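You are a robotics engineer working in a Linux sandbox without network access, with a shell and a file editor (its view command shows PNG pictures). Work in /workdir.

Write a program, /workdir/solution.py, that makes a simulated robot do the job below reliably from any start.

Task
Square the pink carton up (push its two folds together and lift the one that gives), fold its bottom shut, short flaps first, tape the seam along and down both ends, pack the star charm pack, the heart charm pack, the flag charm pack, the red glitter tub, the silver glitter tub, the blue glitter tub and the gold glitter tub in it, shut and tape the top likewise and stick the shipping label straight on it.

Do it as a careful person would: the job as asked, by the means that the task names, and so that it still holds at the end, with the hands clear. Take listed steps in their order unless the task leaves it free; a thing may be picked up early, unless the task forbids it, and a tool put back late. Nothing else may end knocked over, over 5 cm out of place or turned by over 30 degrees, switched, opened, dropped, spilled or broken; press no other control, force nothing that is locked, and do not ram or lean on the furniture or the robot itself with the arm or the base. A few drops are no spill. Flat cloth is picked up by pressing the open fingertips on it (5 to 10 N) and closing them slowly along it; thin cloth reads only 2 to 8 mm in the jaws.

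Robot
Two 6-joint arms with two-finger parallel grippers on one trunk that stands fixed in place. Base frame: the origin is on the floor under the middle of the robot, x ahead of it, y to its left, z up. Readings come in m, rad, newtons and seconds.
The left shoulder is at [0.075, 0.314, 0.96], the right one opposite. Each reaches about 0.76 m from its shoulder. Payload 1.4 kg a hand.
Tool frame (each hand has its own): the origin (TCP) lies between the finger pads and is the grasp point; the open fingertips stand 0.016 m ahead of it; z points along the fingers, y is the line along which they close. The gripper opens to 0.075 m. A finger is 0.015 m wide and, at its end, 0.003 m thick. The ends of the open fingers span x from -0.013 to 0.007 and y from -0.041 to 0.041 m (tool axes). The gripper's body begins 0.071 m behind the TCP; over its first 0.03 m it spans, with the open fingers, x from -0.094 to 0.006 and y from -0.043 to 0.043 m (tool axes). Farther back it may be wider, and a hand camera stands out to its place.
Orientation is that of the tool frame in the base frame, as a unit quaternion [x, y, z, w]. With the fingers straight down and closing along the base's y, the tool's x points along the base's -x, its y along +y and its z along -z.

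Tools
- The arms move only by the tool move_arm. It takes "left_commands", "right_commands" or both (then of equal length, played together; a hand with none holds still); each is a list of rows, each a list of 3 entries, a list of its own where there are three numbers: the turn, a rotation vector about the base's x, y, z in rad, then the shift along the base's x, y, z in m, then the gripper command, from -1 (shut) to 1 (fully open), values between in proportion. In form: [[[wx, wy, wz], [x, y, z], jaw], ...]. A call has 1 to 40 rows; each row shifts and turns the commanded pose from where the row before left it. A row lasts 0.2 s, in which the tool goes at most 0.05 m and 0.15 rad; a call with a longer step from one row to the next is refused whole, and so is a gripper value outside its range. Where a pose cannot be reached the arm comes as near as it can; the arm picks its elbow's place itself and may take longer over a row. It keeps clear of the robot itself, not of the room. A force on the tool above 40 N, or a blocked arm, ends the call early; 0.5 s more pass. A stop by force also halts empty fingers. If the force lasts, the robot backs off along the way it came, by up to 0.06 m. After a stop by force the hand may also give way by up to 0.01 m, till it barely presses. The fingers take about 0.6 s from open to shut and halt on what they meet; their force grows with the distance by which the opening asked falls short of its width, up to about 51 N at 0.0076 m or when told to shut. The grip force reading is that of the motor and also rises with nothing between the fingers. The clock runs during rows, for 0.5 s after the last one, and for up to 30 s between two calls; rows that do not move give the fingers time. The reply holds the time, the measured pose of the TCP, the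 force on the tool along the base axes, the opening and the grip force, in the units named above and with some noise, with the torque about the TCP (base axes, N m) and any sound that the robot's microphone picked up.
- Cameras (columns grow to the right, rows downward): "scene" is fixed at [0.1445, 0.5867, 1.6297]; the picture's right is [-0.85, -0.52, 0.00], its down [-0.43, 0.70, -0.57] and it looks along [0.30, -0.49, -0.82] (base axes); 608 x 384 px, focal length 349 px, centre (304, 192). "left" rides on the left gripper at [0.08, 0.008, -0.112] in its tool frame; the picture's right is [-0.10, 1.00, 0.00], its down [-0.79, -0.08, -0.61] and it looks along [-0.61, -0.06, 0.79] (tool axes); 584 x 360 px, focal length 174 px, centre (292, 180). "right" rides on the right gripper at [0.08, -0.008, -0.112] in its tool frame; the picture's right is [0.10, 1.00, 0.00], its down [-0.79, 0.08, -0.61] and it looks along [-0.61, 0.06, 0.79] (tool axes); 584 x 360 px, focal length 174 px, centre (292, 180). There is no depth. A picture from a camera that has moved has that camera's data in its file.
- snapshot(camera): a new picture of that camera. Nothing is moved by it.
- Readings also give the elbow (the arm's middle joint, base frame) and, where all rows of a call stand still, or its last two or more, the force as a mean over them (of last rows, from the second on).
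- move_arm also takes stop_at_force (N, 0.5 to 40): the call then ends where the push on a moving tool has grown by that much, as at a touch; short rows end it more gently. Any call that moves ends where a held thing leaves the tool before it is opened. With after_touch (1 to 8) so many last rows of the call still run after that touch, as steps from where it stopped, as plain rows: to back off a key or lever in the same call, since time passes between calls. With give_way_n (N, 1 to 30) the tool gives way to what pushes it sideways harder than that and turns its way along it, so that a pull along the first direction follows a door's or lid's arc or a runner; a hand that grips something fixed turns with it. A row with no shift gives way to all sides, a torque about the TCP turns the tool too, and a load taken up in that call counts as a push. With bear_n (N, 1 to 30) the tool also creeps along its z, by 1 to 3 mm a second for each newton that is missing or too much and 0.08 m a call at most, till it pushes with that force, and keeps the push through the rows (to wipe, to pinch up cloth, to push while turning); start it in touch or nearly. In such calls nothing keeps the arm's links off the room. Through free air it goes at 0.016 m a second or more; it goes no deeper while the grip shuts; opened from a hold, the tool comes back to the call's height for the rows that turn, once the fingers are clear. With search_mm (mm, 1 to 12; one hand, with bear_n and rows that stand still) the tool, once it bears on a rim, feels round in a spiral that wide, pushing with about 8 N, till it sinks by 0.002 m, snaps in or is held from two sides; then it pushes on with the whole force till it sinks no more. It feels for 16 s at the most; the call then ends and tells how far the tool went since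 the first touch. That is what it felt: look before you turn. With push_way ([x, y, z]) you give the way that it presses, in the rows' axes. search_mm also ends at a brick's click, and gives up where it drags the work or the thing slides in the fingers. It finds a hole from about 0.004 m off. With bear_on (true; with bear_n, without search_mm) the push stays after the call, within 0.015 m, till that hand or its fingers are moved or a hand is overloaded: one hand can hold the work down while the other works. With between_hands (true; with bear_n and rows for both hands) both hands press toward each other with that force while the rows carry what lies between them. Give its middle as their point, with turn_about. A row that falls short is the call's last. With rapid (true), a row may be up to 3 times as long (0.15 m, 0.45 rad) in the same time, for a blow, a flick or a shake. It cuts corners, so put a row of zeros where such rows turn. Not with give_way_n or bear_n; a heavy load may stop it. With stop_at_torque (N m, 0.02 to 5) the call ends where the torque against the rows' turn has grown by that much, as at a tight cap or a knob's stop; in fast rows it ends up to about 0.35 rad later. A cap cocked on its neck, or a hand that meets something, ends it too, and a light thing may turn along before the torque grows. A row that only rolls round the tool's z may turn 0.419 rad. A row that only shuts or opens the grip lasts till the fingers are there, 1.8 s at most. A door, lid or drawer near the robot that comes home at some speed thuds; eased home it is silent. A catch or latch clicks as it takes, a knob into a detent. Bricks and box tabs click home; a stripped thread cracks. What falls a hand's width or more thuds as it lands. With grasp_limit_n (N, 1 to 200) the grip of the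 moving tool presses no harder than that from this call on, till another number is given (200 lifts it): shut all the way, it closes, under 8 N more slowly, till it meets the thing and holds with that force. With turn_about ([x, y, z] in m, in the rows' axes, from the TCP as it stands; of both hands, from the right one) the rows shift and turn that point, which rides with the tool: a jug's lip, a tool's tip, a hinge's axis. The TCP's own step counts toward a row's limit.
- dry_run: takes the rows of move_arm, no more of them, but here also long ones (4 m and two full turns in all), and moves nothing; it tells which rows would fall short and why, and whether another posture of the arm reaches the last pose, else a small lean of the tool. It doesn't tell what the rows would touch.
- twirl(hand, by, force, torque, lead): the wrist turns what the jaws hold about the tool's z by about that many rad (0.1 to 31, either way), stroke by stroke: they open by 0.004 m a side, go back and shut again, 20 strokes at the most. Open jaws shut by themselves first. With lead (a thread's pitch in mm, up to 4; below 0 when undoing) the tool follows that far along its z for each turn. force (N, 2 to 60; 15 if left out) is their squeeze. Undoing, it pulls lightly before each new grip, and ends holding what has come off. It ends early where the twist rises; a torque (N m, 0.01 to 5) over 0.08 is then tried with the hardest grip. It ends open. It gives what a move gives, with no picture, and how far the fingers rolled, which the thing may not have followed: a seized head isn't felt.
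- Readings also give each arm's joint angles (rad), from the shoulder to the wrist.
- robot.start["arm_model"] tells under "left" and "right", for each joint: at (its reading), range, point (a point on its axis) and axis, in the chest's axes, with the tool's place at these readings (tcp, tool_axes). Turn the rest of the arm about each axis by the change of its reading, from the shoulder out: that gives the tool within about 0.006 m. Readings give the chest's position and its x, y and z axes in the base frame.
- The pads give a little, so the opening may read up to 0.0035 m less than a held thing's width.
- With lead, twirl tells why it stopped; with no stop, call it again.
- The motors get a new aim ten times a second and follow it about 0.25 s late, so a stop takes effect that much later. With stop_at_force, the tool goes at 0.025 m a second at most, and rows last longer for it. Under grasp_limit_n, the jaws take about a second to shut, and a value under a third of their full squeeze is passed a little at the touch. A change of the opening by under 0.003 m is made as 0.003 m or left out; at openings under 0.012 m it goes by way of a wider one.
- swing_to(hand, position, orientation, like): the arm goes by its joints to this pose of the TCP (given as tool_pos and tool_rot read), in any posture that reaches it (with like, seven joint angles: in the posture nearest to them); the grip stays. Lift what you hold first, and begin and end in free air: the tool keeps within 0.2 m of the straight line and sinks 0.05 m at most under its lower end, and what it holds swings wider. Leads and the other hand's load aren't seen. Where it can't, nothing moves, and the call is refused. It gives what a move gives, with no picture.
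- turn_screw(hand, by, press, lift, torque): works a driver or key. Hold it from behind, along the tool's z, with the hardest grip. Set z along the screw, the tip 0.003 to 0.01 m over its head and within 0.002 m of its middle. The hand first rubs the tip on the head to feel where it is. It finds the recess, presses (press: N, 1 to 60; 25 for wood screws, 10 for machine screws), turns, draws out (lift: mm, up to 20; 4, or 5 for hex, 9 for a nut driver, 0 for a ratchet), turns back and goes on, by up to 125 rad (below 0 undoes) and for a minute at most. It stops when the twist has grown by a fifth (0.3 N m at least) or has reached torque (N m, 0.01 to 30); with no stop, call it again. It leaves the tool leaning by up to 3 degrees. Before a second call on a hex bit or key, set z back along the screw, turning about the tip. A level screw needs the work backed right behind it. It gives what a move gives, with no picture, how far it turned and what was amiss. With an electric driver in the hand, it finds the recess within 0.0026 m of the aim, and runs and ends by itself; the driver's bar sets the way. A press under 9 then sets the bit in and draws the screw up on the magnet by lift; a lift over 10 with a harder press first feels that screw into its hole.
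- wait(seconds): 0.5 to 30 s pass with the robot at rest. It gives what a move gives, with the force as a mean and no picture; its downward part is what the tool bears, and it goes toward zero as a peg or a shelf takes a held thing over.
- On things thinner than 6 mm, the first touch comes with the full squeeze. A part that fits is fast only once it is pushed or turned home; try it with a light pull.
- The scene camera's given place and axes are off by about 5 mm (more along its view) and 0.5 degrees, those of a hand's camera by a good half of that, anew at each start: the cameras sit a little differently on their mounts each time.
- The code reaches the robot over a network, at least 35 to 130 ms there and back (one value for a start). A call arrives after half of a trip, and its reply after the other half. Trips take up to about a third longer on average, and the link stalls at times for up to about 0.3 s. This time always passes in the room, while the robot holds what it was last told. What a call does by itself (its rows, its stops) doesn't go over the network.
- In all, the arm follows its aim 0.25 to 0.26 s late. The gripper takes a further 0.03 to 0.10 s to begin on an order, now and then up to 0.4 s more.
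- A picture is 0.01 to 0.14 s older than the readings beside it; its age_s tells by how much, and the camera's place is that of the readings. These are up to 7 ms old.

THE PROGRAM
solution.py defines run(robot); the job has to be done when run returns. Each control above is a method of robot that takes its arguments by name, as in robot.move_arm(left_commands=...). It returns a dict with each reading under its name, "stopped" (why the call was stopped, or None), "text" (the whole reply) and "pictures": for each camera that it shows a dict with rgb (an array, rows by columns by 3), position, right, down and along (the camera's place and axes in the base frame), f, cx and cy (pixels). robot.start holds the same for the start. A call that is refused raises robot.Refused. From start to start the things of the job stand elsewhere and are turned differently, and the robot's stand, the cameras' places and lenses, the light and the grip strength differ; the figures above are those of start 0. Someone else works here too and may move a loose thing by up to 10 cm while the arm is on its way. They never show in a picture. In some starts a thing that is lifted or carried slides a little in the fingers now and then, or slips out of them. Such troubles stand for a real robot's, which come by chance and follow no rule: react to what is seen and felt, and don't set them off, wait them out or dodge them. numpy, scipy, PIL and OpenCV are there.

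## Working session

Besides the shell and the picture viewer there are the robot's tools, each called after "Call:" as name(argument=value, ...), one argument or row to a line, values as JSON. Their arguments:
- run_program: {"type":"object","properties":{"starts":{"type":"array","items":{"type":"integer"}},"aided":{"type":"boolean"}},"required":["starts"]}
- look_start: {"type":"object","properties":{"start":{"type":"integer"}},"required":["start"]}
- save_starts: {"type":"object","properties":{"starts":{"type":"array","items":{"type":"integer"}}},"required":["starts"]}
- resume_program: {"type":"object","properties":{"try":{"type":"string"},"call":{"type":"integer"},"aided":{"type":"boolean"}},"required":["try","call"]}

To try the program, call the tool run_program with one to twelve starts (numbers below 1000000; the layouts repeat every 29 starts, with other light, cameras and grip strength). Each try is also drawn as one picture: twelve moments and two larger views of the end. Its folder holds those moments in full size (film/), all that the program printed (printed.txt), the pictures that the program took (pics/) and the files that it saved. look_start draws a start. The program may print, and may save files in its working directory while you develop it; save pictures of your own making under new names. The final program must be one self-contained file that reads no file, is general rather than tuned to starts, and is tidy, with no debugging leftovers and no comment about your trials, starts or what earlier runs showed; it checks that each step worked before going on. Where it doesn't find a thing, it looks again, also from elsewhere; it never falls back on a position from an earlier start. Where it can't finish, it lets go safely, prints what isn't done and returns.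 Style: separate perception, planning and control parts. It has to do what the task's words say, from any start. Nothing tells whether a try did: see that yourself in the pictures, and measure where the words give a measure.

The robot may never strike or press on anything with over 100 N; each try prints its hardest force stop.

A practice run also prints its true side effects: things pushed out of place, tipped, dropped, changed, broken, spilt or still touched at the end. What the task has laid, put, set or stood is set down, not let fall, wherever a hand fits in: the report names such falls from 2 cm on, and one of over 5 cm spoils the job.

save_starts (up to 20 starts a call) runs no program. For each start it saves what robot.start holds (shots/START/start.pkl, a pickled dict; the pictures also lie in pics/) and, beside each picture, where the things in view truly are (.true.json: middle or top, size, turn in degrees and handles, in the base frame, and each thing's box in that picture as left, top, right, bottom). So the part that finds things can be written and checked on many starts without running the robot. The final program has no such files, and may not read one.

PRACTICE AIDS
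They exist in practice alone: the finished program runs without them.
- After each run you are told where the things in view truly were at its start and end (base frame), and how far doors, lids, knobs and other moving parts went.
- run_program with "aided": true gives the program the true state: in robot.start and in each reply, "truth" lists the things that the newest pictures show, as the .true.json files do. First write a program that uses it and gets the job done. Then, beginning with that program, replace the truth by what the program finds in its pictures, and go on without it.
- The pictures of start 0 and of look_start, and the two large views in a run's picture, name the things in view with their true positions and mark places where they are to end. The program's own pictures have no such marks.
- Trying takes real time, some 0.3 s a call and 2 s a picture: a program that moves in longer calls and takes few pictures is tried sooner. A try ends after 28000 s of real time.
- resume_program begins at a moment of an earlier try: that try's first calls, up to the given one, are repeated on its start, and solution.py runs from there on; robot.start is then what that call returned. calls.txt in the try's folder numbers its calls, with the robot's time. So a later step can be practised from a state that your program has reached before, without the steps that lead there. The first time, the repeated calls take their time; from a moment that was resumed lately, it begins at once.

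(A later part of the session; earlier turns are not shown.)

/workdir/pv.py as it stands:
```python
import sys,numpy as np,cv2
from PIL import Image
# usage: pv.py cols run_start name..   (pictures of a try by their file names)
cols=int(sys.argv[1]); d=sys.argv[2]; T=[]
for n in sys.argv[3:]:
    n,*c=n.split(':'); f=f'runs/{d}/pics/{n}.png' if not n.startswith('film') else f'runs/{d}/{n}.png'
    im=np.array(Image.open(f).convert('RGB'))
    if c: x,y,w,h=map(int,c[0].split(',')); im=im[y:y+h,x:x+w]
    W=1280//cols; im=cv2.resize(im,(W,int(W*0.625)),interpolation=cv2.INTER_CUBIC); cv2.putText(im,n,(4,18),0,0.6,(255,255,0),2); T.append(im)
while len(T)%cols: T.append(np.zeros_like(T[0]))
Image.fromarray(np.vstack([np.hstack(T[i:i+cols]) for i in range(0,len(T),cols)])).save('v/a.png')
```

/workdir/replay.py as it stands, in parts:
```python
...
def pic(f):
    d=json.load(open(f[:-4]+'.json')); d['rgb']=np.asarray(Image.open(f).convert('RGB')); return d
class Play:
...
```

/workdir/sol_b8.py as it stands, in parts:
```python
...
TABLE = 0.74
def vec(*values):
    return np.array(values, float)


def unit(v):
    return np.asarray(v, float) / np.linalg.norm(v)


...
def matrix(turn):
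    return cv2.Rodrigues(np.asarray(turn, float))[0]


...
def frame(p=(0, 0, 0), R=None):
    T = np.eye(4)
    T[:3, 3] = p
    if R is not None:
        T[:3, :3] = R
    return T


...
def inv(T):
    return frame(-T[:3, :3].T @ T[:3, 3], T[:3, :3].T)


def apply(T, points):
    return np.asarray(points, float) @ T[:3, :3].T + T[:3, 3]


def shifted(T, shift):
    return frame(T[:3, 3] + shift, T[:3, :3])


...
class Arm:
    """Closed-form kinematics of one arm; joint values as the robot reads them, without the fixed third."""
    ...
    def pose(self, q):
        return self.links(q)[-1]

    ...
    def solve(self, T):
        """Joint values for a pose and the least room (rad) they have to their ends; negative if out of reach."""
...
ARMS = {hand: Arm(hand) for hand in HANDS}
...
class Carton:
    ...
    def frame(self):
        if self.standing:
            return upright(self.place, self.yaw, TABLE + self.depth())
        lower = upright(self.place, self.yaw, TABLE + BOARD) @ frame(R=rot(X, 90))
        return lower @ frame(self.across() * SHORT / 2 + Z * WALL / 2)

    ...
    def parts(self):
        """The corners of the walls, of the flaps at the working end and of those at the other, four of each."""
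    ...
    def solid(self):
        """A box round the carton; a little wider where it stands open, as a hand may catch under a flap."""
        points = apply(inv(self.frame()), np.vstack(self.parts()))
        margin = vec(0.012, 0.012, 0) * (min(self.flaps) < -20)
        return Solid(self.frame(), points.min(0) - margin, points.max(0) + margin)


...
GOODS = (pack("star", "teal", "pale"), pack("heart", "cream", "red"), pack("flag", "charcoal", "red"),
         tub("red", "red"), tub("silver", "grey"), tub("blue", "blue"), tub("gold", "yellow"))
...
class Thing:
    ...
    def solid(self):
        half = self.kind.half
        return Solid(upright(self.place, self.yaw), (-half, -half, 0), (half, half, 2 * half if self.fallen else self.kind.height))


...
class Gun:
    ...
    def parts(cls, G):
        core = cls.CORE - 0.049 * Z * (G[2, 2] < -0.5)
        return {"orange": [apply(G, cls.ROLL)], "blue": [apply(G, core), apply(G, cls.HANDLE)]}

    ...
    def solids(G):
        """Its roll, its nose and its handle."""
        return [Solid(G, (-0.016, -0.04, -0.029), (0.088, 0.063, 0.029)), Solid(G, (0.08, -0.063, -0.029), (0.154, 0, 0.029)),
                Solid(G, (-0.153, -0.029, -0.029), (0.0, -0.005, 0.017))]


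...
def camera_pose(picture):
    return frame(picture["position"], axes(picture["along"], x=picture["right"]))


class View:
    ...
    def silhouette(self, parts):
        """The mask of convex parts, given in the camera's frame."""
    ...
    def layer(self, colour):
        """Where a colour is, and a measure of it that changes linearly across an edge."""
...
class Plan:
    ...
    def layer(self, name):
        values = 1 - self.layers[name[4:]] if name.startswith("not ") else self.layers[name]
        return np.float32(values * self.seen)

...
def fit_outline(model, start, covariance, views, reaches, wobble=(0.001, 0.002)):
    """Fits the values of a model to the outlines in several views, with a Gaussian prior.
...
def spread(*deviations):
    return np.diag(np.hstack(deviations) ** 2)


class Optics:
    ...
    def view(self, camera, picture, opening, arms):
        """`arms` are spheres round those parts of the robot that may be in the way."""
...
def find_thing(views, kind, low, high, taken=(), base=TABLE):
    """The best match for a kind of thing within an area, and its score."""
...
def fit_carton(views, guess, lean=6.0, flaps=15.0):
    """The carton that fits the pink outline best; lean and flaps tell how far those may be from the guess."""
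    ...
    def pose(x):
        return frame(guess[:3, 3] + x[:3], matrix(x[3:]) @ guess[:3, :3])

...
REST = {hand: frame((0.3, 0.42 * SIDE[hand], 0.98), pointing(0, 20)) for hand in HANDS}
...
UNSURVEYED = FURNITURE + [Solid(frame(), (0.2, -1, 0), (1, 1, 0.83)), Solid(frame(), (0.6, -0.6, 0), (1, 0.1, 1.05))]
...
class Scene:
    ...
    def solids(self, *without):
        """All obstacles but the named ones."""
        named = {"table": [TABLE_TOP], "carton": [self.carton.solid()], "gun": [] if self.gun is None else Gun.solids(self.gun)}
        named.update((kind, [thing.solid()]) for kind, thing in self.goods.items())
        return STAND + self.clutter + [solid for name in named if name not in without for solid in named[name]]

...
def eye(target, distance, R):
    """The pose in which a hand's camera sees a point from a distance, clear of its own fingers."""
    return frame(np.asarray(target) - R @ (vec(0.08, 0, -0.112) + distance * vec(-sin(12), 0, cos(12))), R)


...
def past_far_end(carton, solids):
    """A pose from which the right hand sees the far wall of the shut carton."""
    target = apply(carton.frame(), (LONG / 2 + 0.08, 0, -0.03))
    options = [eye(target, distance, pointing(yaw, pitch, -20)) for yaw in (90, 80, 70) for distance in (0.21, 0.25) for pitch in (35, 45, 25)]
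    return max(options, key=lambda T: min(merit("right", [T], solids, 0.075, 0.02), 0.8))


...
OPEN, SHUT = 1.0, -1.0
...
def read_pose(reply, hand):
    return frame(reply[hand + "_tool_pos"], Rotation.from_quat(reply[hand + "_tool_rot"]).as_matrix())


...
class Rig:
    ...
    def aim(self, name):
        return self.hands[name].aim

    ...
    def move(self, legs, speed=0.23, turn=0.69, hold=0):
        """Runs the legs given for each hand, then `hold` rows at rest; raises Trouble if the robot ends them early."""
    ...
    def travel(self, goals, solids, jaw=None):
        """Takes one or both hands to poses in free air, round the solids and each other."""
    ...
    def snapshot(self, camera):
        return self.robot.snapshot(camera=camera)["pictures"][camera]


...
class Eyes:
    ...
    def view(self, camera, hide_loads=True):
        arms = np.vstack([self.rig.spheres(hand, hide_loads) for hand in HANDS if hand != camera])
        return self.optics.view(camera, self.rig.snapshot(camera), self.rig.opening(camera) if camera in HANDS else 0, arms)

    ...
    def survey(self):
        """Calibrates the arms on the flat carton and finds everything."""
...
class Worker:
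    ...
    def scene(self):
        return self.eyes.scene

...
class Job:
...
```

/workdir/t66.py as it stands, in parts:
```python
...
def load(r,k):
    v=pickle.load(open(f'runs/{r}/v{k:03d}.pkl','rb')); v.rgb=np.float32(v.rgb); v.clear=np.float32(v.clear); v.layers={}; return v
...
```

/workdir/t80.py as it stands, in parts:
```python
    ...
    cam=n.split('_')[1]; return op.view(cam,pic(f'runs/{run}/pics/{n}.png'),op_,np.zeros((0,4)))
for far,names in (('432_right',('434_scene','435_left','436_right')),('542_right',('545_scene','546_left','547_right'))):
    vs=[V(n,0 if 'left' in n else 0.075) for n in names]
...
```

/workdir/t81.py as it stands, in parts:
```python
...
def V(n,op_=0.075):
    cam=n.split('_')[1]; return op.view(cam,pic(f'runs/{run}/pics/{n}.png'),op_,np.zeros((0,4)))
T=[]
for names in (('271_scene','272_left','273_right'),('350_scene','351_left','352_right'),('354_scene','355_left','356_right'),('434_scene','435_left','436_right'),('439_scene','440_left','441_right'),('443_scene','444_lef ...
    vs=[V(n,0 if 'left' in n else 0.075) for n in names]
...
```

View /workdir/v/a.png

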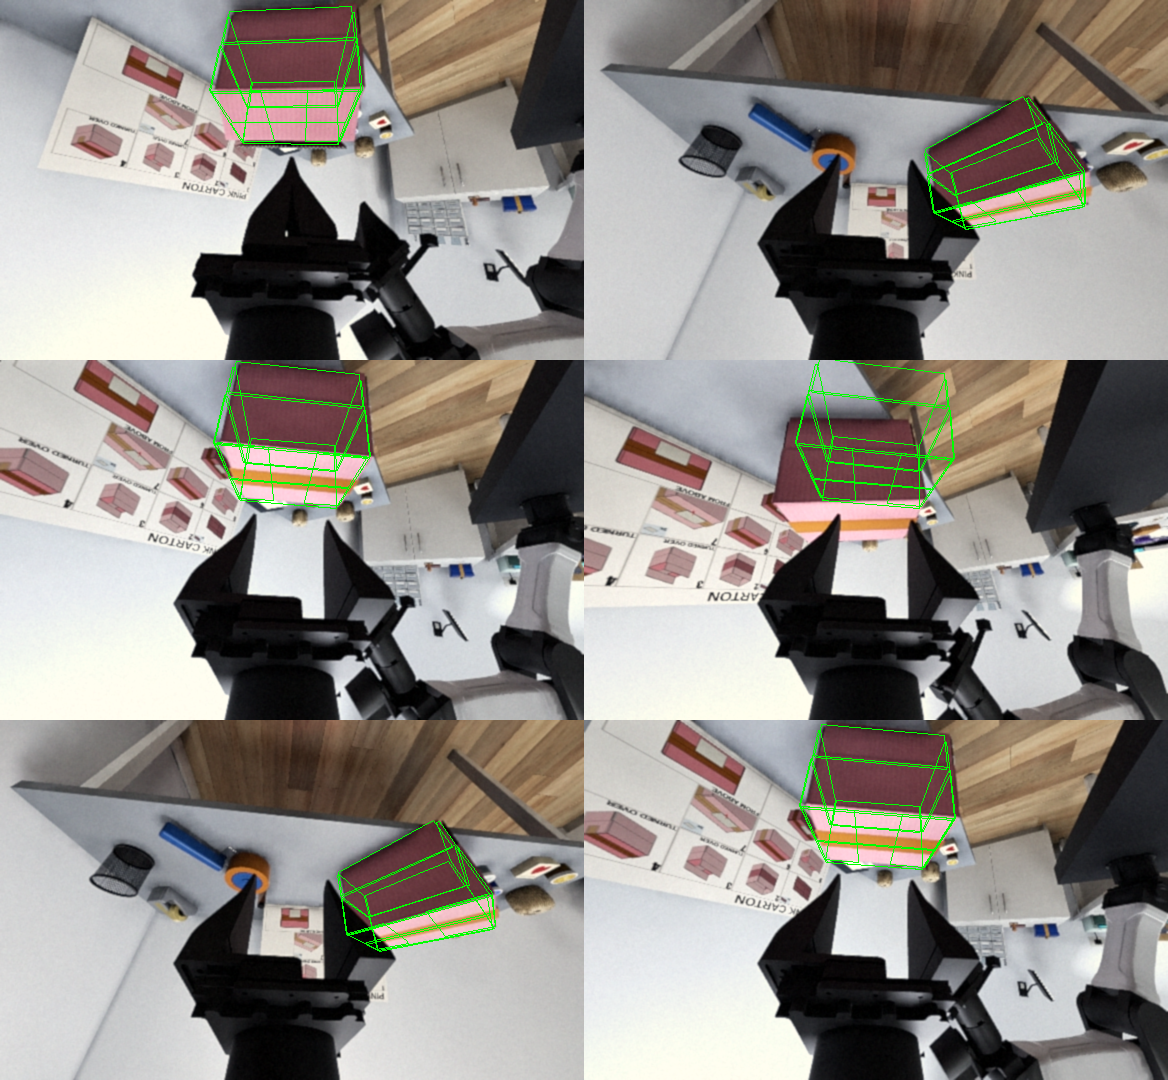

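```bash
cd /workdir; python3 pv.py 2 072_start137 434_scene:260,0,256,160 443_scene:260,0,256,160 545_scene:260,0,256,160 554_scene:260,0,256,160 436_right 445_right; python3 - <<'E'
import json
for n in ('432_right','436_right','445_right','356_right','547_right'):
    print(n,json.load(open(f'/workdir/runs/072_start137/pics/{n}.json')))
E
grep -n "" runs/072_start137/calls.txt | sed -n 388,404p | tr '\n' ';'
```

```text
432_right {'position': [0.5604, -0.4158, 0.9819], 'right': [-0.9244, 0.3446, -0.1633], 'down': [-0.1087, 0.1724, 0.979], 'along': [0.3655, 0.9228, -0.1219], 'f': 173.7, 'cx': 292.0, 'cy': 180.0, 'age_s': 0.027}
436_right {'position': [0.3374, -0.3586, 1.1026], 'right': [-0.8222, 0.5664, 0.0568], 'down': [0.2328, 0.2435, 0.9416], 'along': [0.5195, 0.7874, -0.332], 'f': 173.7, 'cx': 292.0, 'cy': 180.0, 'age_s': 0.048}
445_right {'position': [0.3378, -0.3596, 1.1078], 'right': [-0.8121, 0.5802, 0.0625], 'down': [0.2505, 0.2499, 0.9353], 'along': [0.527, 0.7752, -0.3482], 'f': 173.7, 'cx': 292.0, 'cy': 180.0, 'age_s': 0.036}
356_right {'position': [0.3337, -0.3557, 1.1102], 'right': [-0.8134, 0.5786, 0.0586], 'down': [0.2473, 0.253, 0.9353], 'along': [0.5264, 0.7753, -0.349], 'f': 173.7, 'cx': 292.0, 'cy': 180.0, 'age_s': 0.029}
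547_right {'position': [0.3405, -0.3598, 1.1047], 'right': [-0.8221, 0.5669, 0.0531], 'down': [0.2297, 0.2448, 0.9419], 'along': [0.5209, 0.7866, -0.3315], 'f': 173.7, 'cx': 292.0, 'cy': 180.0, 'age_s': 0.032}
```

View /workdir/v/a.png

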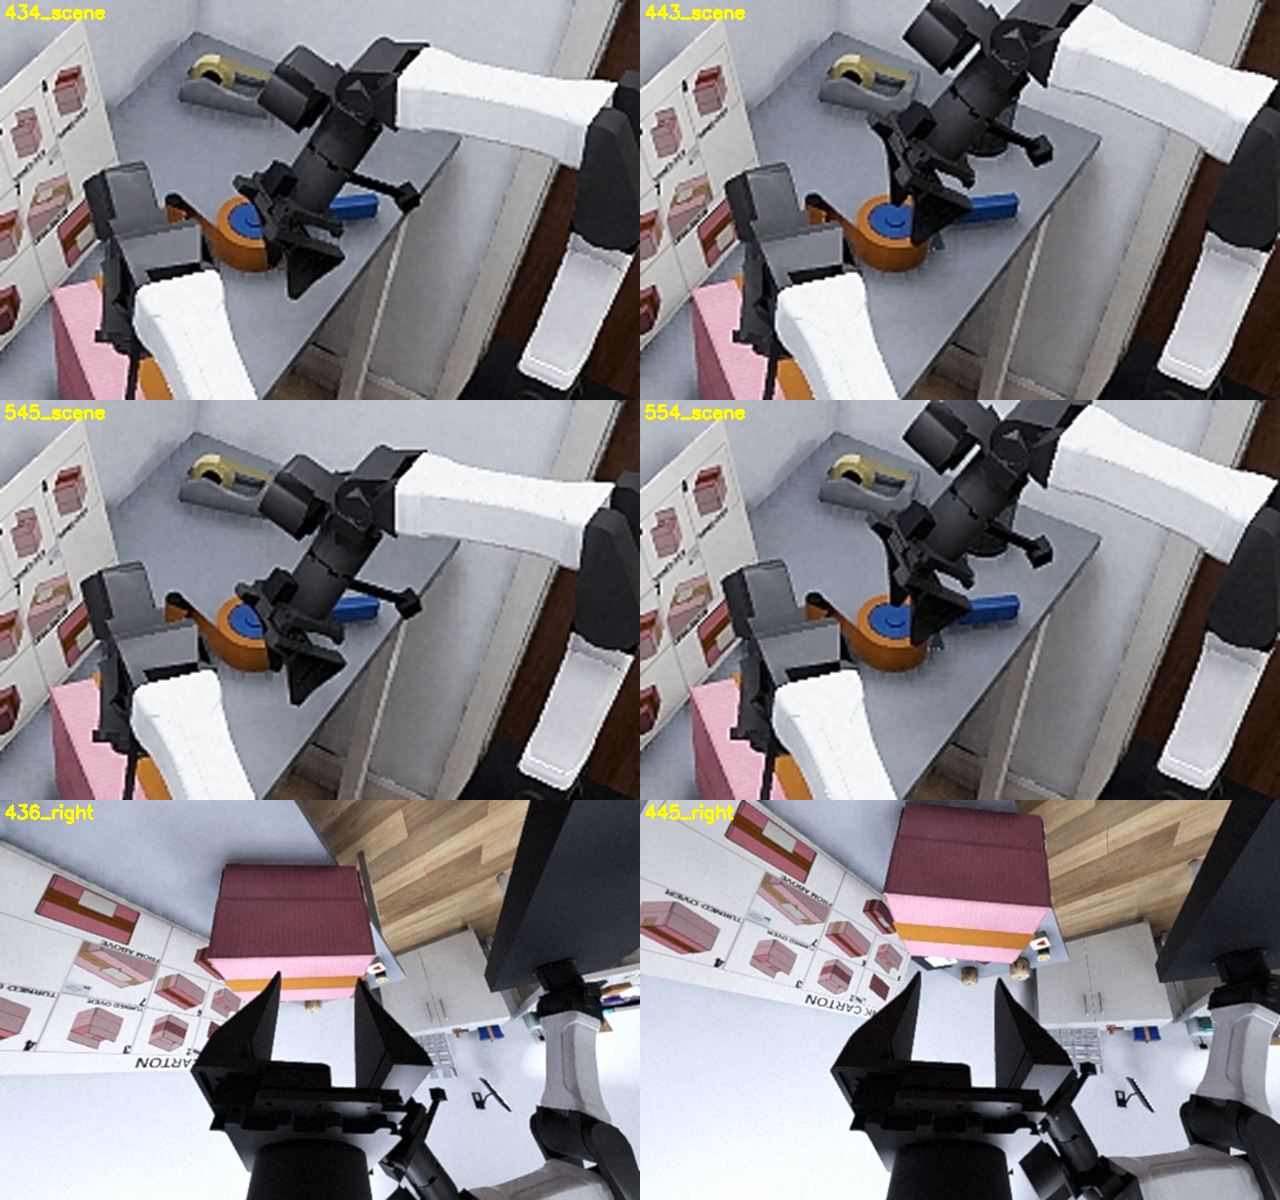

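```bash
cd /workdir; cat > t82.py <<'E'
import glob,json,sys,re,numpy as np
from PIL import Image
import cv2
T=[]
for run in sys.argv[1:]:
    fs=sorted(glob.glob(f'runs/{run}/pics/*.png')); J=[json.load(open(f[:-4]+'.json')) for f in fs]
    for i,(f,j) in enumerate(zip(fs,J)):
        if 'right' in f and j['along'][1]>0.85 and j['position'][0]>0.45 and i+3<len(fs) and 'scene' in fs[i+1] and 'right' in fs[i+3]:
            p=np.array(J[i+3]['position'])
            same=[k for k in range(i+4,min(i+8,len(fs))) if 'right' in fs[k] and np.linalg.norm(np.array(J[k]['position'])-p)<0.02]
            print(run,f[-13:],j['position'],j['along'],fs[i+3][-13:],p,[(fs[k][-13:],J[k]['position']) for k in same])
            if same: T.append(np.hstack([cv2.resize(np.array(Image.open(fs[k]).convert('RGB')),(320,197)) for k in (i+3,same[0])]))
            break
if len(T)%2: T.append(T[-1]*0)
Image.fromarray(np.vstack([np.hstack(T[i:i+2]) for i in range(0,len(T),2)])).save('v/a.png')
E
python3 t82.py 072_start117 072_start121 072_start122 072_start125 072_start127 072_start129 072_start131 072_start133 072_start137 072_start139 072_start142
```

```text
072_start117 338_right.png [0.5609, -0.4068, 1.0217] [0.4009, 0.872, -0.2808] 342_right.png [ 0.3359 -0.3681  1.1109] []
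072_start121 338_right.png [0.5567, -0.4119, 1.0196] [0.4007, 0.8603, -0.3151] 342_right.png [ 0.3332 -0.3688  1.1135] []
072_start122 343_right.png [0.5283, -0.4155, 1.0303] [0.2501, 0.9171, -0.3104] 347_right.png [ 0.2729 -0.3687  1.1148] []
072_start125 347_right.png [0.5618, -0.4219, 1.0283] [0.1929, 0.9298, -0.3136] 351_right.png [ 0.3072 -0.3686  1.1088] []
072_start127 339_right.png [0.5448, -0.425, 1.0218] [0.235, 0.938, -0.2549] 343_right.png [ 0.2941 -0.3694  1.1088] []
072_start129 338_right.png [0.5603, -0.4145, 1.0255] [0.4181, 0.8715, -0.2562] 342_right.png [ 0.3341 -0.3736  1.1116] []
072_start131 355_right.png [0.571, -0.4083, 1.0259] [0.3584, 0.8898, -0.2824] 359_right.png [ 0.3471 -0.3697  1.114 ] []
072_start133 332_right.png [0.5437, -0.4143, 1.0283] [0.2776, 0.9216, -0.2712] 336_right.png [ 0.2925 -0.3606  1.113 ] []
072_start137 432_right.png [0.5604, -0.4158, 0.9819] [0.3655, 0.9228, -0.1219] 436_right.png [ 0.3374 -0.3586  1.1026] []
072_start139 325_right.png [0.5668, -0.4138, 1.0224] [0.3905, 0.8868, -0.2471] 329_right.png [ 0.3415 -0.3735  1.1107] []
072_start142 321_right.png [0.5507, -0.4226, 1.0301] [0.2166, 0.9414, -0.2587] 325_right.png [ 0.2973 -0.37    1.1178] []Traceback (most recent call last):
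  File "/workdir/t82.py", line 15, in <module>
    Image.fromarray(np.vstack([np.hstack(T[i:i+2]) for i in range(0,len(T),2)])).save('v/a.png')
                    ~~~~~~~~~^^^^^^^^^^^^^^^^^^^^^^^^^^^^^^^^^^^^^^^^^^^^^^^^^^
    return _nx.concatenate(arrs, 0, dtype=dtype, casting=casting)
           ~~~~~~~~~~~~~~~^^^^^^^^^^^^^^^^^^^^^^^^^^^^^^^^^^^^^^^
ValueError: need at least one array to concatenate
```

View /workdir/v/a.png

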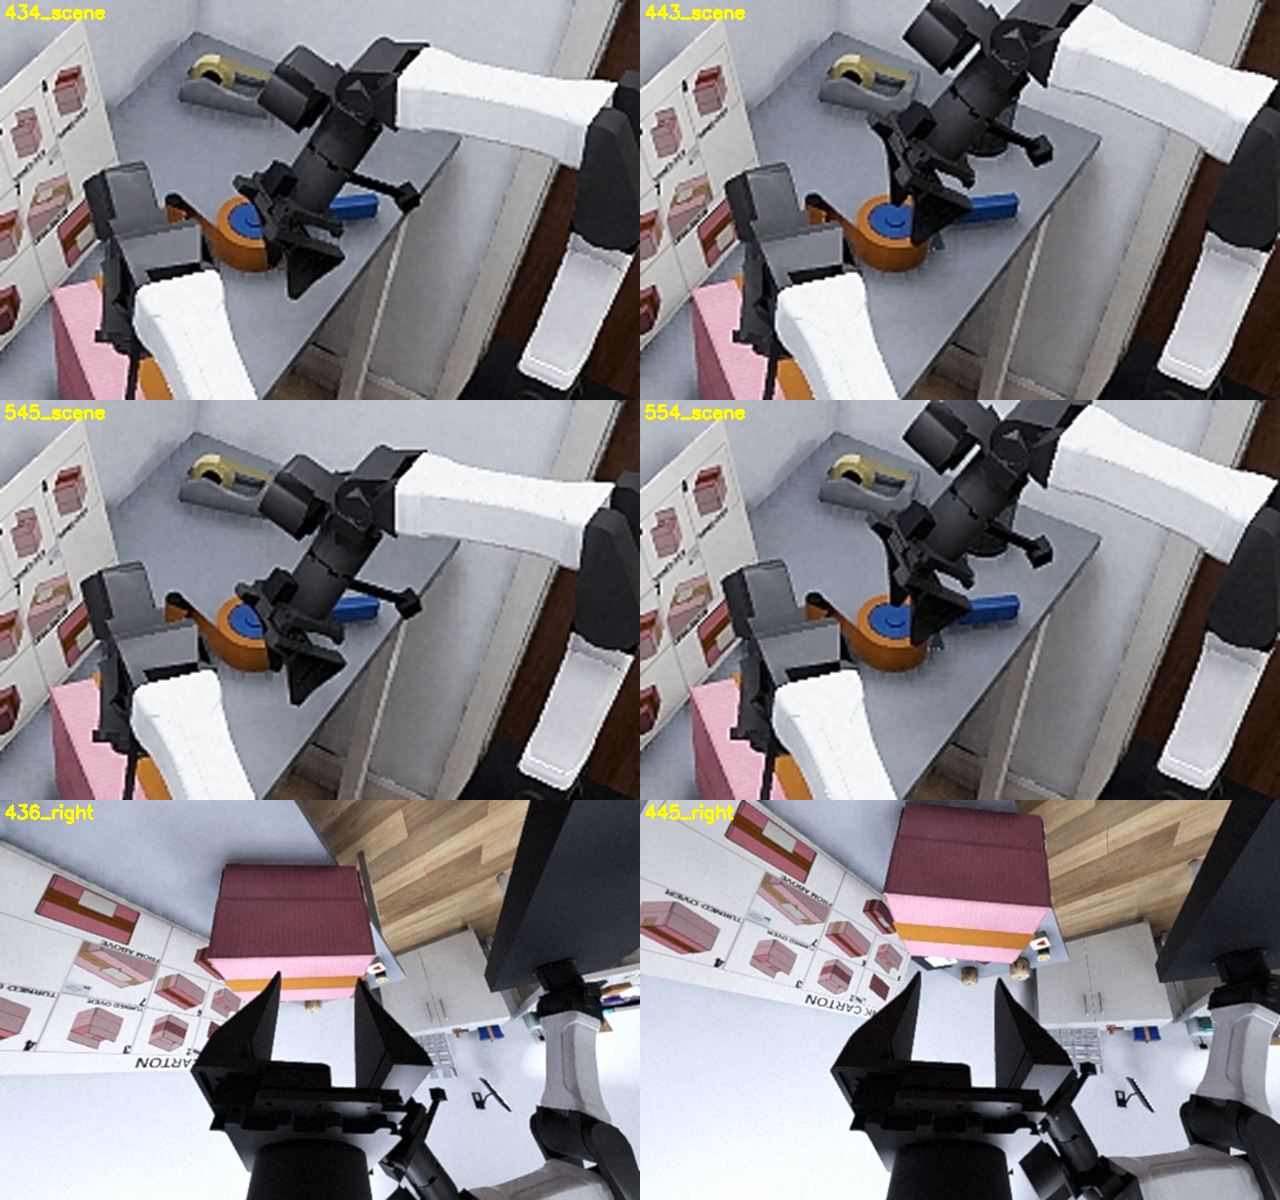

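```bash
cd /workdir; cat > t83.py <<'E'
from replay import *
run='072_start137'
job=Job(Play(run)); job.eyes.survey(); op=job.eyes.optics
def V(n,op_=0.075):
    cam=n.split('_')[1]; return op.view(cam,pic(f'runs/{run}/pics/{n}.png'),op_,np.zeros((0,4)))
vs=[V(n) for n in ('439_scene','440_left','441_right','445_right')]
g=replace(job.eyes.scene.carton,place=vec(0.495,-0.143),yaw=-39.0,lean=0.0,standing=True,flaps=(90,90,90,90))
c,fit=fit_carton(vs,g,2,2); print(c.place,c.yaw,fit.agreement)
from scipy.optimize import minimize
for n in ('432_right','436_right','445_right','542_right','547_right'):
    v=V(n); tool=v.given@inv(op.given['right']); q,r=op.biases['right'].arm.solve(tool)
    pink=np.maximum(v.layer('pink')[0],v.layer('orange')[0]*0)
    best=None
    P=v.pose
    def cost(x):
        m=v.silhouette([apply(inv(shifted(P,x)),p) for p in c.parts()])
        return -((2*pink-1)*m*v.clear).sum()
    r0=min((minimize(cost,x0,method='Nelder-Mead',options=dict(initial_simplex=np.vstack([x0,x0+0.02*np.eye(3)]),maxfev=150)) for x0 in (np.zeros(3),vec(0,0,-0.05))),key=lambda r:r.fun)
    f=fit_outline(lambda x:({'pink':c.parts()},[frame(P[:3,3]+x[:3],matrix(x[3:])@P[:3,:3])]),np.r_[r0.x,0,0,0],spread([0.03]*3,[0.03]*3),[v],(20,14,9,6,4,3))
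    print(n,q,round(r,2),r0.x,f.values,round(f.agreement,2))
for T in [past_far_end(c,job.eyes.scene.solids('carton')+[c.solid()])]: print(ARMS['right'].solve(T))
for r,n in (('072_start117','338_right'),('072_start131','355_right'),('072_start125','347_right')):
    d=pic(f'runs/{r}/pics/{n}.png'); print(r,Arm('right').solve(camera_pose(d)@inv(op.given['right'])))
E
python3 t83.py
```

```text
[ 0.495 -0.138] -38.904769819980245 0.8328767123287671
432_right [-0.129  0.946  0.619  1.205  0.845 -1.171] 0.28 [-0.011  0.001 -0.001] [-0.015  0.001 -0.002 -0.001 -0.013 -0.007] 0.79
436_right [-0.011  0.16   1.389  1.291  1.075 -0.788] 0.25 [-0.055 -0.003 -0.072] [-0.041 -0.003 -0.06   0.034  0.096 -0.024] 0.71
445_right [-0.013  0.179  1.349  1.32   1.09  -0.776] 0.22 [ 0.003 -0.002  0.011] [ 0.     0.     0.005  0.    -0.01  -0.006] 0.78
542_right [-0.128  0.968  0.583  1.217  0.844 -1.175] 0.24 [-0.016  0.004 -0.004] [-0.023  0.003 -0.005  0.004 -0.012 -0.015] 0.77
547_right [-0.014  0.173  1.364  1.3    1.076 -0.791] 0.24 [-0.067 -0.    -0.091] [-0.051  0.002 -0.075  0.039  0.116 -0.038] 0.83
(array([-0.112,  0.926,  0.657,  1.036,  0.874, -1.169]), np.float64(0.31732453067390287))
072_start117 (array([-0.06 ,  0.796,  0.805,  1.045,  1.072, -1.188]), np.float64(0.46511206927735715))
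072_start131 (array([-0.06 ,  0.778,  0.835,  1.013,  1.06 , -1.267]), np.float64(0.4946484507808363))
072_start125 (array([-0.096,  0.796,  0.768,  1.247,  0.997, -1.48 ]), np.float64(0.288764639331335))
```

```bash
cd /workdir; cat > solution.py <<'E'
import sys
sys.path.insert(0,'/workdir/prog')
from z_job import *
np.set_printoptions(precision=3,suppress=True,linewidth=220)
def run(robot):
    job=Job(robot); rig=job.rig
    rig.travel(REST,UNSURVEYED,OPEN)
    arm=Arm('right')
    A=arm.pose(vec(-0.129,0.946,0.619,1.205,0.845,-1.171)); B=arm.pose(vec(-0.011,0.16,1.389,1.291,1.075,-0.788))
    def tell(w,pic=True):
        n=rig.now; q=np.delete(n['right_joint angles'],2); T=read_pose(n,'right')
        print(w,'tool',T[:3,3],'q',q,'ik',arm.solve(T)[0],'elbow',np.array(n['right_elbow']),'f',np.array(n['right_contact_force']))
        if pic: rig.snapshot('right')
    def still(): rig.move({'right':rig.aim('right')},hold=1)
    for name,T in (('B',B),('A',A),('B',B)):
        rig.travel({'right':T},UNSURVEYED[:3]); tell(name)
        still(); tell(name+' still')
        still(); tell(name+' still2')
E
```

```text
(no output)
```

Call:
run_program(
  starts=[137],
  aided=true,
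)

```text
start 137: the program ran to its end; ended at 17 s after 21 calls; force stops 0; side effects: none; picture: runs/074_start137/film.png
truly, at the start (base frame, m): pink carton middle [0.494, -0.222, 0.742], turned -84.0 degrees; star charm pack middle [0.555, 0.092, 0.753], turned -170.0 degrees; pink carton inside top [0.45, -0.227, 0.818], turned -84.0 degrees; heart charm pack middle [0.447, 0.185, 0.753], turned 92.0 degrees; flag charm pack middle [0.645, 0.196, 0.753], turned -161.0 degrees; red glitter tub middle [0.563, -0.052, 0.758], turned 58.0 degrees; silver glitter tub middle [0.449, 0.033, 0.758], turned 130.0 degrees; blue glitter tub middle [0.532, 0.162, 0.758], turned -114.0 degrees; gold glitter tub middle [0.437, -0.048, 0.758], turned 106.0 degrees; shipping label middle [0.721, 0.043, 0.815], turned -101.0 degrees; pink carton left bottom flap middle [0.406, -0.197, 0.748], turned to 0.0 degrees (shut 90.0, open 0.0); pink carton front bottom flap middle [0.406, -0.232, 0.742], turned to 0.0 degrees (shut 90.0, open 0.0); pink carton left wall middle [0.49, -0.187, 0.748], turned to 2.0 degrees (shut 90.0, open 0.0); ball of twine middle [0.55, 0.3, 0.775], turned 40.0 degrees; pink carton back bottom flap middle [0.423, -0.381, 0.751], turned to 0.0 degrees (shut 90.0, open 0.0); pink carton left top flap middle [0.575, -0.178, 0.748], turned to 0.0 degrees (shut 90.0, open 0.0)
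truly, at the end (base frame, m): pink carton middle [0.494, -0.222, 0.742], turned -84.0 degrees; star charm pack middle [0.555, 0.092, 0.753], turned -170.0 degrees; pink carton inside top [0.45, -0.227, 0.818], turned -84.0 degrees; heart charm pack middle [0.447, 0.185, 0.753], turned 92.0 degrees; flag charm pack middle [0.645, 0.196, 0.753], turned -161.0 degrees; red glitter tub middle [0.563, -0.052, 0.758], turned 58.0 degrees; silver glitter tub middle [0.449, 0.033, 0.758], turned 130.0 degrees; blue glitter tub middle [0.532, 0.162, 0.758], turned -114.0 degrees; gold glitter tub middle [0.437, -0.048, 0.758], turned 106.0 degrees; shipping label middle [0.721, 0.043, 0.815], turned -101.0 degrees; pink carton left bottom flap middle [0.406, -0.197, 0.748], turned to 0.0 degrees (shut 90.0, open 0.0); pink carton front bottom flap middle [0.406, -0.232, 0.742], turned to 0.0 degrees (shut 90.0, open 0.0); pink carton left wall middle [0.49, -0.187, 0.748], turned to 2.0 degrees (shut 90.0, open 0.0); pink carton back bottom flap middle [0.423, -0.381, 0.751], turned to 0.0 degrees (shut 90.0, open 0.0); ball of twine middle [0.55, 0.3, 0.775], turned 40.0 degrees; pink carton back wall middle [0.511, -0.371, 0.751], turned to 178.0 degrees (shut 90.0, open 0.0)
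truly, parts that move: pink carton left bottom flap turns from 90 (shut) to 0 (open) degrees: 0 at the start, 0 to 0 on the way, 0 at the end; pink carton front bottom flap turns from 90 (shut) to 0 (open) degrees: 0 at the start, 0 to 0 on the way, 0 at the end; pink carton left wall turns from 90 (shut) to 0 (open) degrees: 2 at the start, 2 to 2 on the way, 2 at the end; pink carton back bottom flap turns from 90 (shut) to 0 (open) degrees: 0 at the start, 0 to 0 on the way, 0 at the end; pink carton left top flap turns from 90 (shut) to 0 (open) degrees: 0 at the start, 0 to 0 on the way, 0 at the end; pink carton back wall turns from 90 (shut) to 0 (open) degrees: 178 at the start, 178 to 178 on the way, 178 at the end; pink carton back top flap turns from 90 (shut) to 0 (open) degrees: 0 at the start, 0 to 0 on the way, 0 at the end; pink carton front top flap turns from 90 (shut) to 0 (open) degrees: 0 at the start, 0 to 0 on the way, 0 at the end
B tool [ 0.404 -0.254  1.054] q [-0.012  0.129  1.421  1.264  1.084 -0.78 ] ik [-0.012  0.128  1.421  1.264  1.084 -0.78 ] elbow [ 0.114 -0.301  1.222] f [-3.6  0.4 -3.5]
B still tool [ 0.404 -0.254  1.054] q [-0.014  0.127  1.421  1.265  1.082 -0.784] ik [-0.014  0.127  1.422  1.264  1.081 -0.783] elbow [ 0.114 -0.301  1.222] f [-3.1  0.9 -1.2]
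B still2 tool [ 0.404 -0.254  1.054] q [-0.014  0.129  1.421  1.265  1.082 -0.784] ik [-0.014  0.127  1.422  1.264  1.081 -0.783] elbow [ 0.114 -0.301  1.222] f [-2.3 -0.2 -1. ]
A tool [ 0.605 -0.292  0.957] q [-0.131  0.911  0.691  1.175  0.852 -1.162] ik [-0.131  0.91   0.693  1.174  0.853 -1.164] elbow [ 0.287 -0.33   1.122] f [ 8.1 -1.2  2.1]
A still tool [ 0.608 -0.292  0.96 ] q [-0.131  0.908  0.691  1.162  0.85  -1.166] ik [-0.132  0.907  0.692  1.163  0.85  -1.169] elbow [ 0.286 -0.33   1.123] f [ 7.5 -1.5  1.9]
A still2 tool [ 0.607 -0.292  0.958] q [-0.131  0.908  0.696  1.161  0.85  -1.166] ik [-0.131  0.909  0.693  1.165  0.852 -1.166] elbow [ 0.286 -0.33   1.123] f [ 7.8 -1.1  1.6]
B tool [ 0.408 -0.251  1.05 ] q [-0.01   0.138  1.429  1.246  1.066 -0.796] ik [-0.01   0.138  1.429  1.246  1.067 -0.797] elbow [ 0.116 -0.301  1.221] f [-0.5  0.5 -2.3]
B still tool [ 0.405 -0.251  1.05 ] q [-0.009  0.138  1.429  1.258  1.07  -0.794] ik [-0.01   0.138  1.428  1.26   1.069 -0.795] elbow [ 0.116 -0.301  1.221] f [ 0.5  0.1 -1.1]
B still2 tool [ 0.406 -0.251  1.051] q [-0.009  0.138  1.424  1.258  1.07  -0.794] ik [-0.009  0.138  1.425  1.258  1.07  -0.793] elbow [ 0.116 -0.301  1.222] f [-0.3 -0.6 -2.6]
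```

```bash
cd /workdir; python3 pv.py 3 074_start137 $(ls runs/074_start137/pics/*right.png | xargs -n1 basename | sed 's/.png//' | tail -9)
```

```text
(no output)
```

View /workdir/v/a.png

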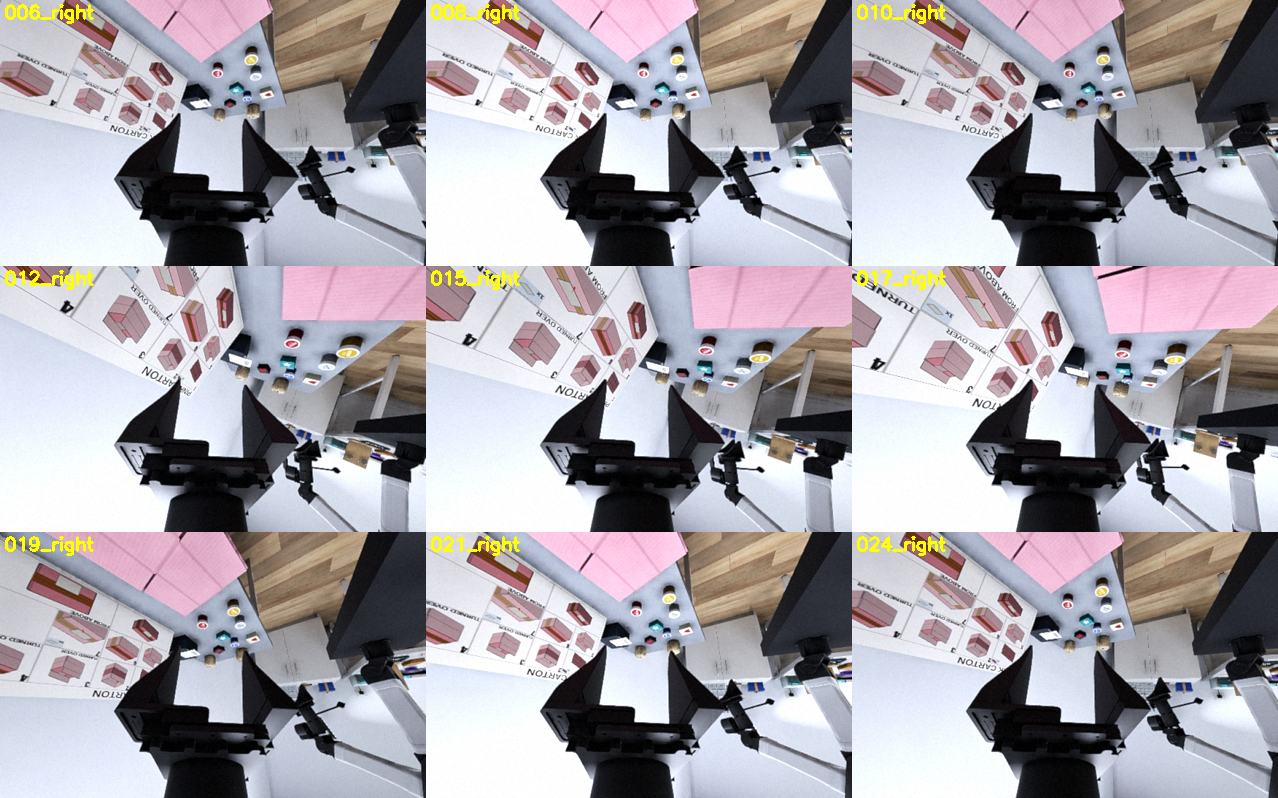

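```bash
cd /workdir; cat runs/074_start137/calls.txt | tr '\n' ';'; cat > t84.py <<'E'
from replay import *
run='072_start137'
job=Job(Play(run)); job.eyes.survey(); op=job.eyes.optics
run='074_start137'
def V(n): return op.view('right',pic(f'runs/{run}/pics/{n}_right.png'),0.075,np.zeros((0,4)))
true={'star':(0.555,0.092),'heart':(0.447,0.185),'red':(0.563,-0.052),'gold':(0.437,-0.048),'blue':(0.532,0.162)}
for n in '006 008 010 012 015 017 019 021 024'.split():
    v=V(n); A=[];b=[];sc=[]
    for k in GOODS:
        w=k.name.split()[0]
        if w in true:
            t,s=find_thing([v],k,np.array(true[w])-0.13,np.array(true[w])+0.13)
            if s>0.6:
                d=unit(vec(*t.place,TABLE+k.height)-v.pose[:3,3]); P=np.eye(3)-np.outer(d,d)
                A.append(P); b.append(P@(vec(*true[w],TABLE+k.height)-v.pose[:3,3])); sc.append(w)
    if len(A)>1:
        x,res,*_=np.linalg.lstsq(np.vstack(A),np.hstack(b),rcond=None); print(n,x,np.sqrt(res),sc)
E
python3 t84.py; python3 - <<'E'
import pickle,sys
sys.path.insert(0,'/workdir/prog')
E
grep -h -o "shift[^]]*]" runs/071_start*/printed.txt | head -5; grep -n "bias\|offs" dev.py | head
```

```text
1 2.3 s move_arm;2 3.1 s swing_to;3 3.9 s swing_to;4 6.3 s move_arm;5 6.4 s snapshot;6 7.3 s move_arm;7 7.4 s snapshot;8 8.4 s move_arm;9 8.5 s snapshot;10 10.5 s move_arm;11 10.6 s snapshot;12 11.6 s move_arm;13 11.7 s snapshot;14 12.7 s move_arm;15 12.7 s snapshot;16 14.8 s move_arm;17 14.8 s snapshot;18 15.8 s move_arm;19 15.9 s snapshot;20 16.9 s move_arm;21 17.0 s snapshot;006 [ 0.006 -0.003  0.011] [0.003] ['star', 'heart', 'red', 'blue', 'gold']
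008 [ 0.005 -0.002  0.011] [0.003] ['star', 'heart', 'red', 'gold']
010 [ 0.005 -0.002  0.01 ] [0.003] ['star', 'heart', 'red', 'blue', 'gold']
012 [ 0.046 -0.006  0.035] [0.012] ['star', 'red', 'gold']
015 [ 0.016 -0.006  0.015] [0.007] ['star', 'red', 'gold']
017 [-0.007 -0.003  0.004] [0.004] ['star', 'red', 'gold']
019 [-0.037  0.017 -0.062] [0.002] ['star', 'gold']
021 [-0.014 -0.002 -0.008] [0.005] ['star', 'heart', 'red', 'gold']
024 [ 0.005 -0.004  0.011] [0.003] ['star', 'heart', 'red', 'blue', 'gold']
shift:164', 'take:98']
```

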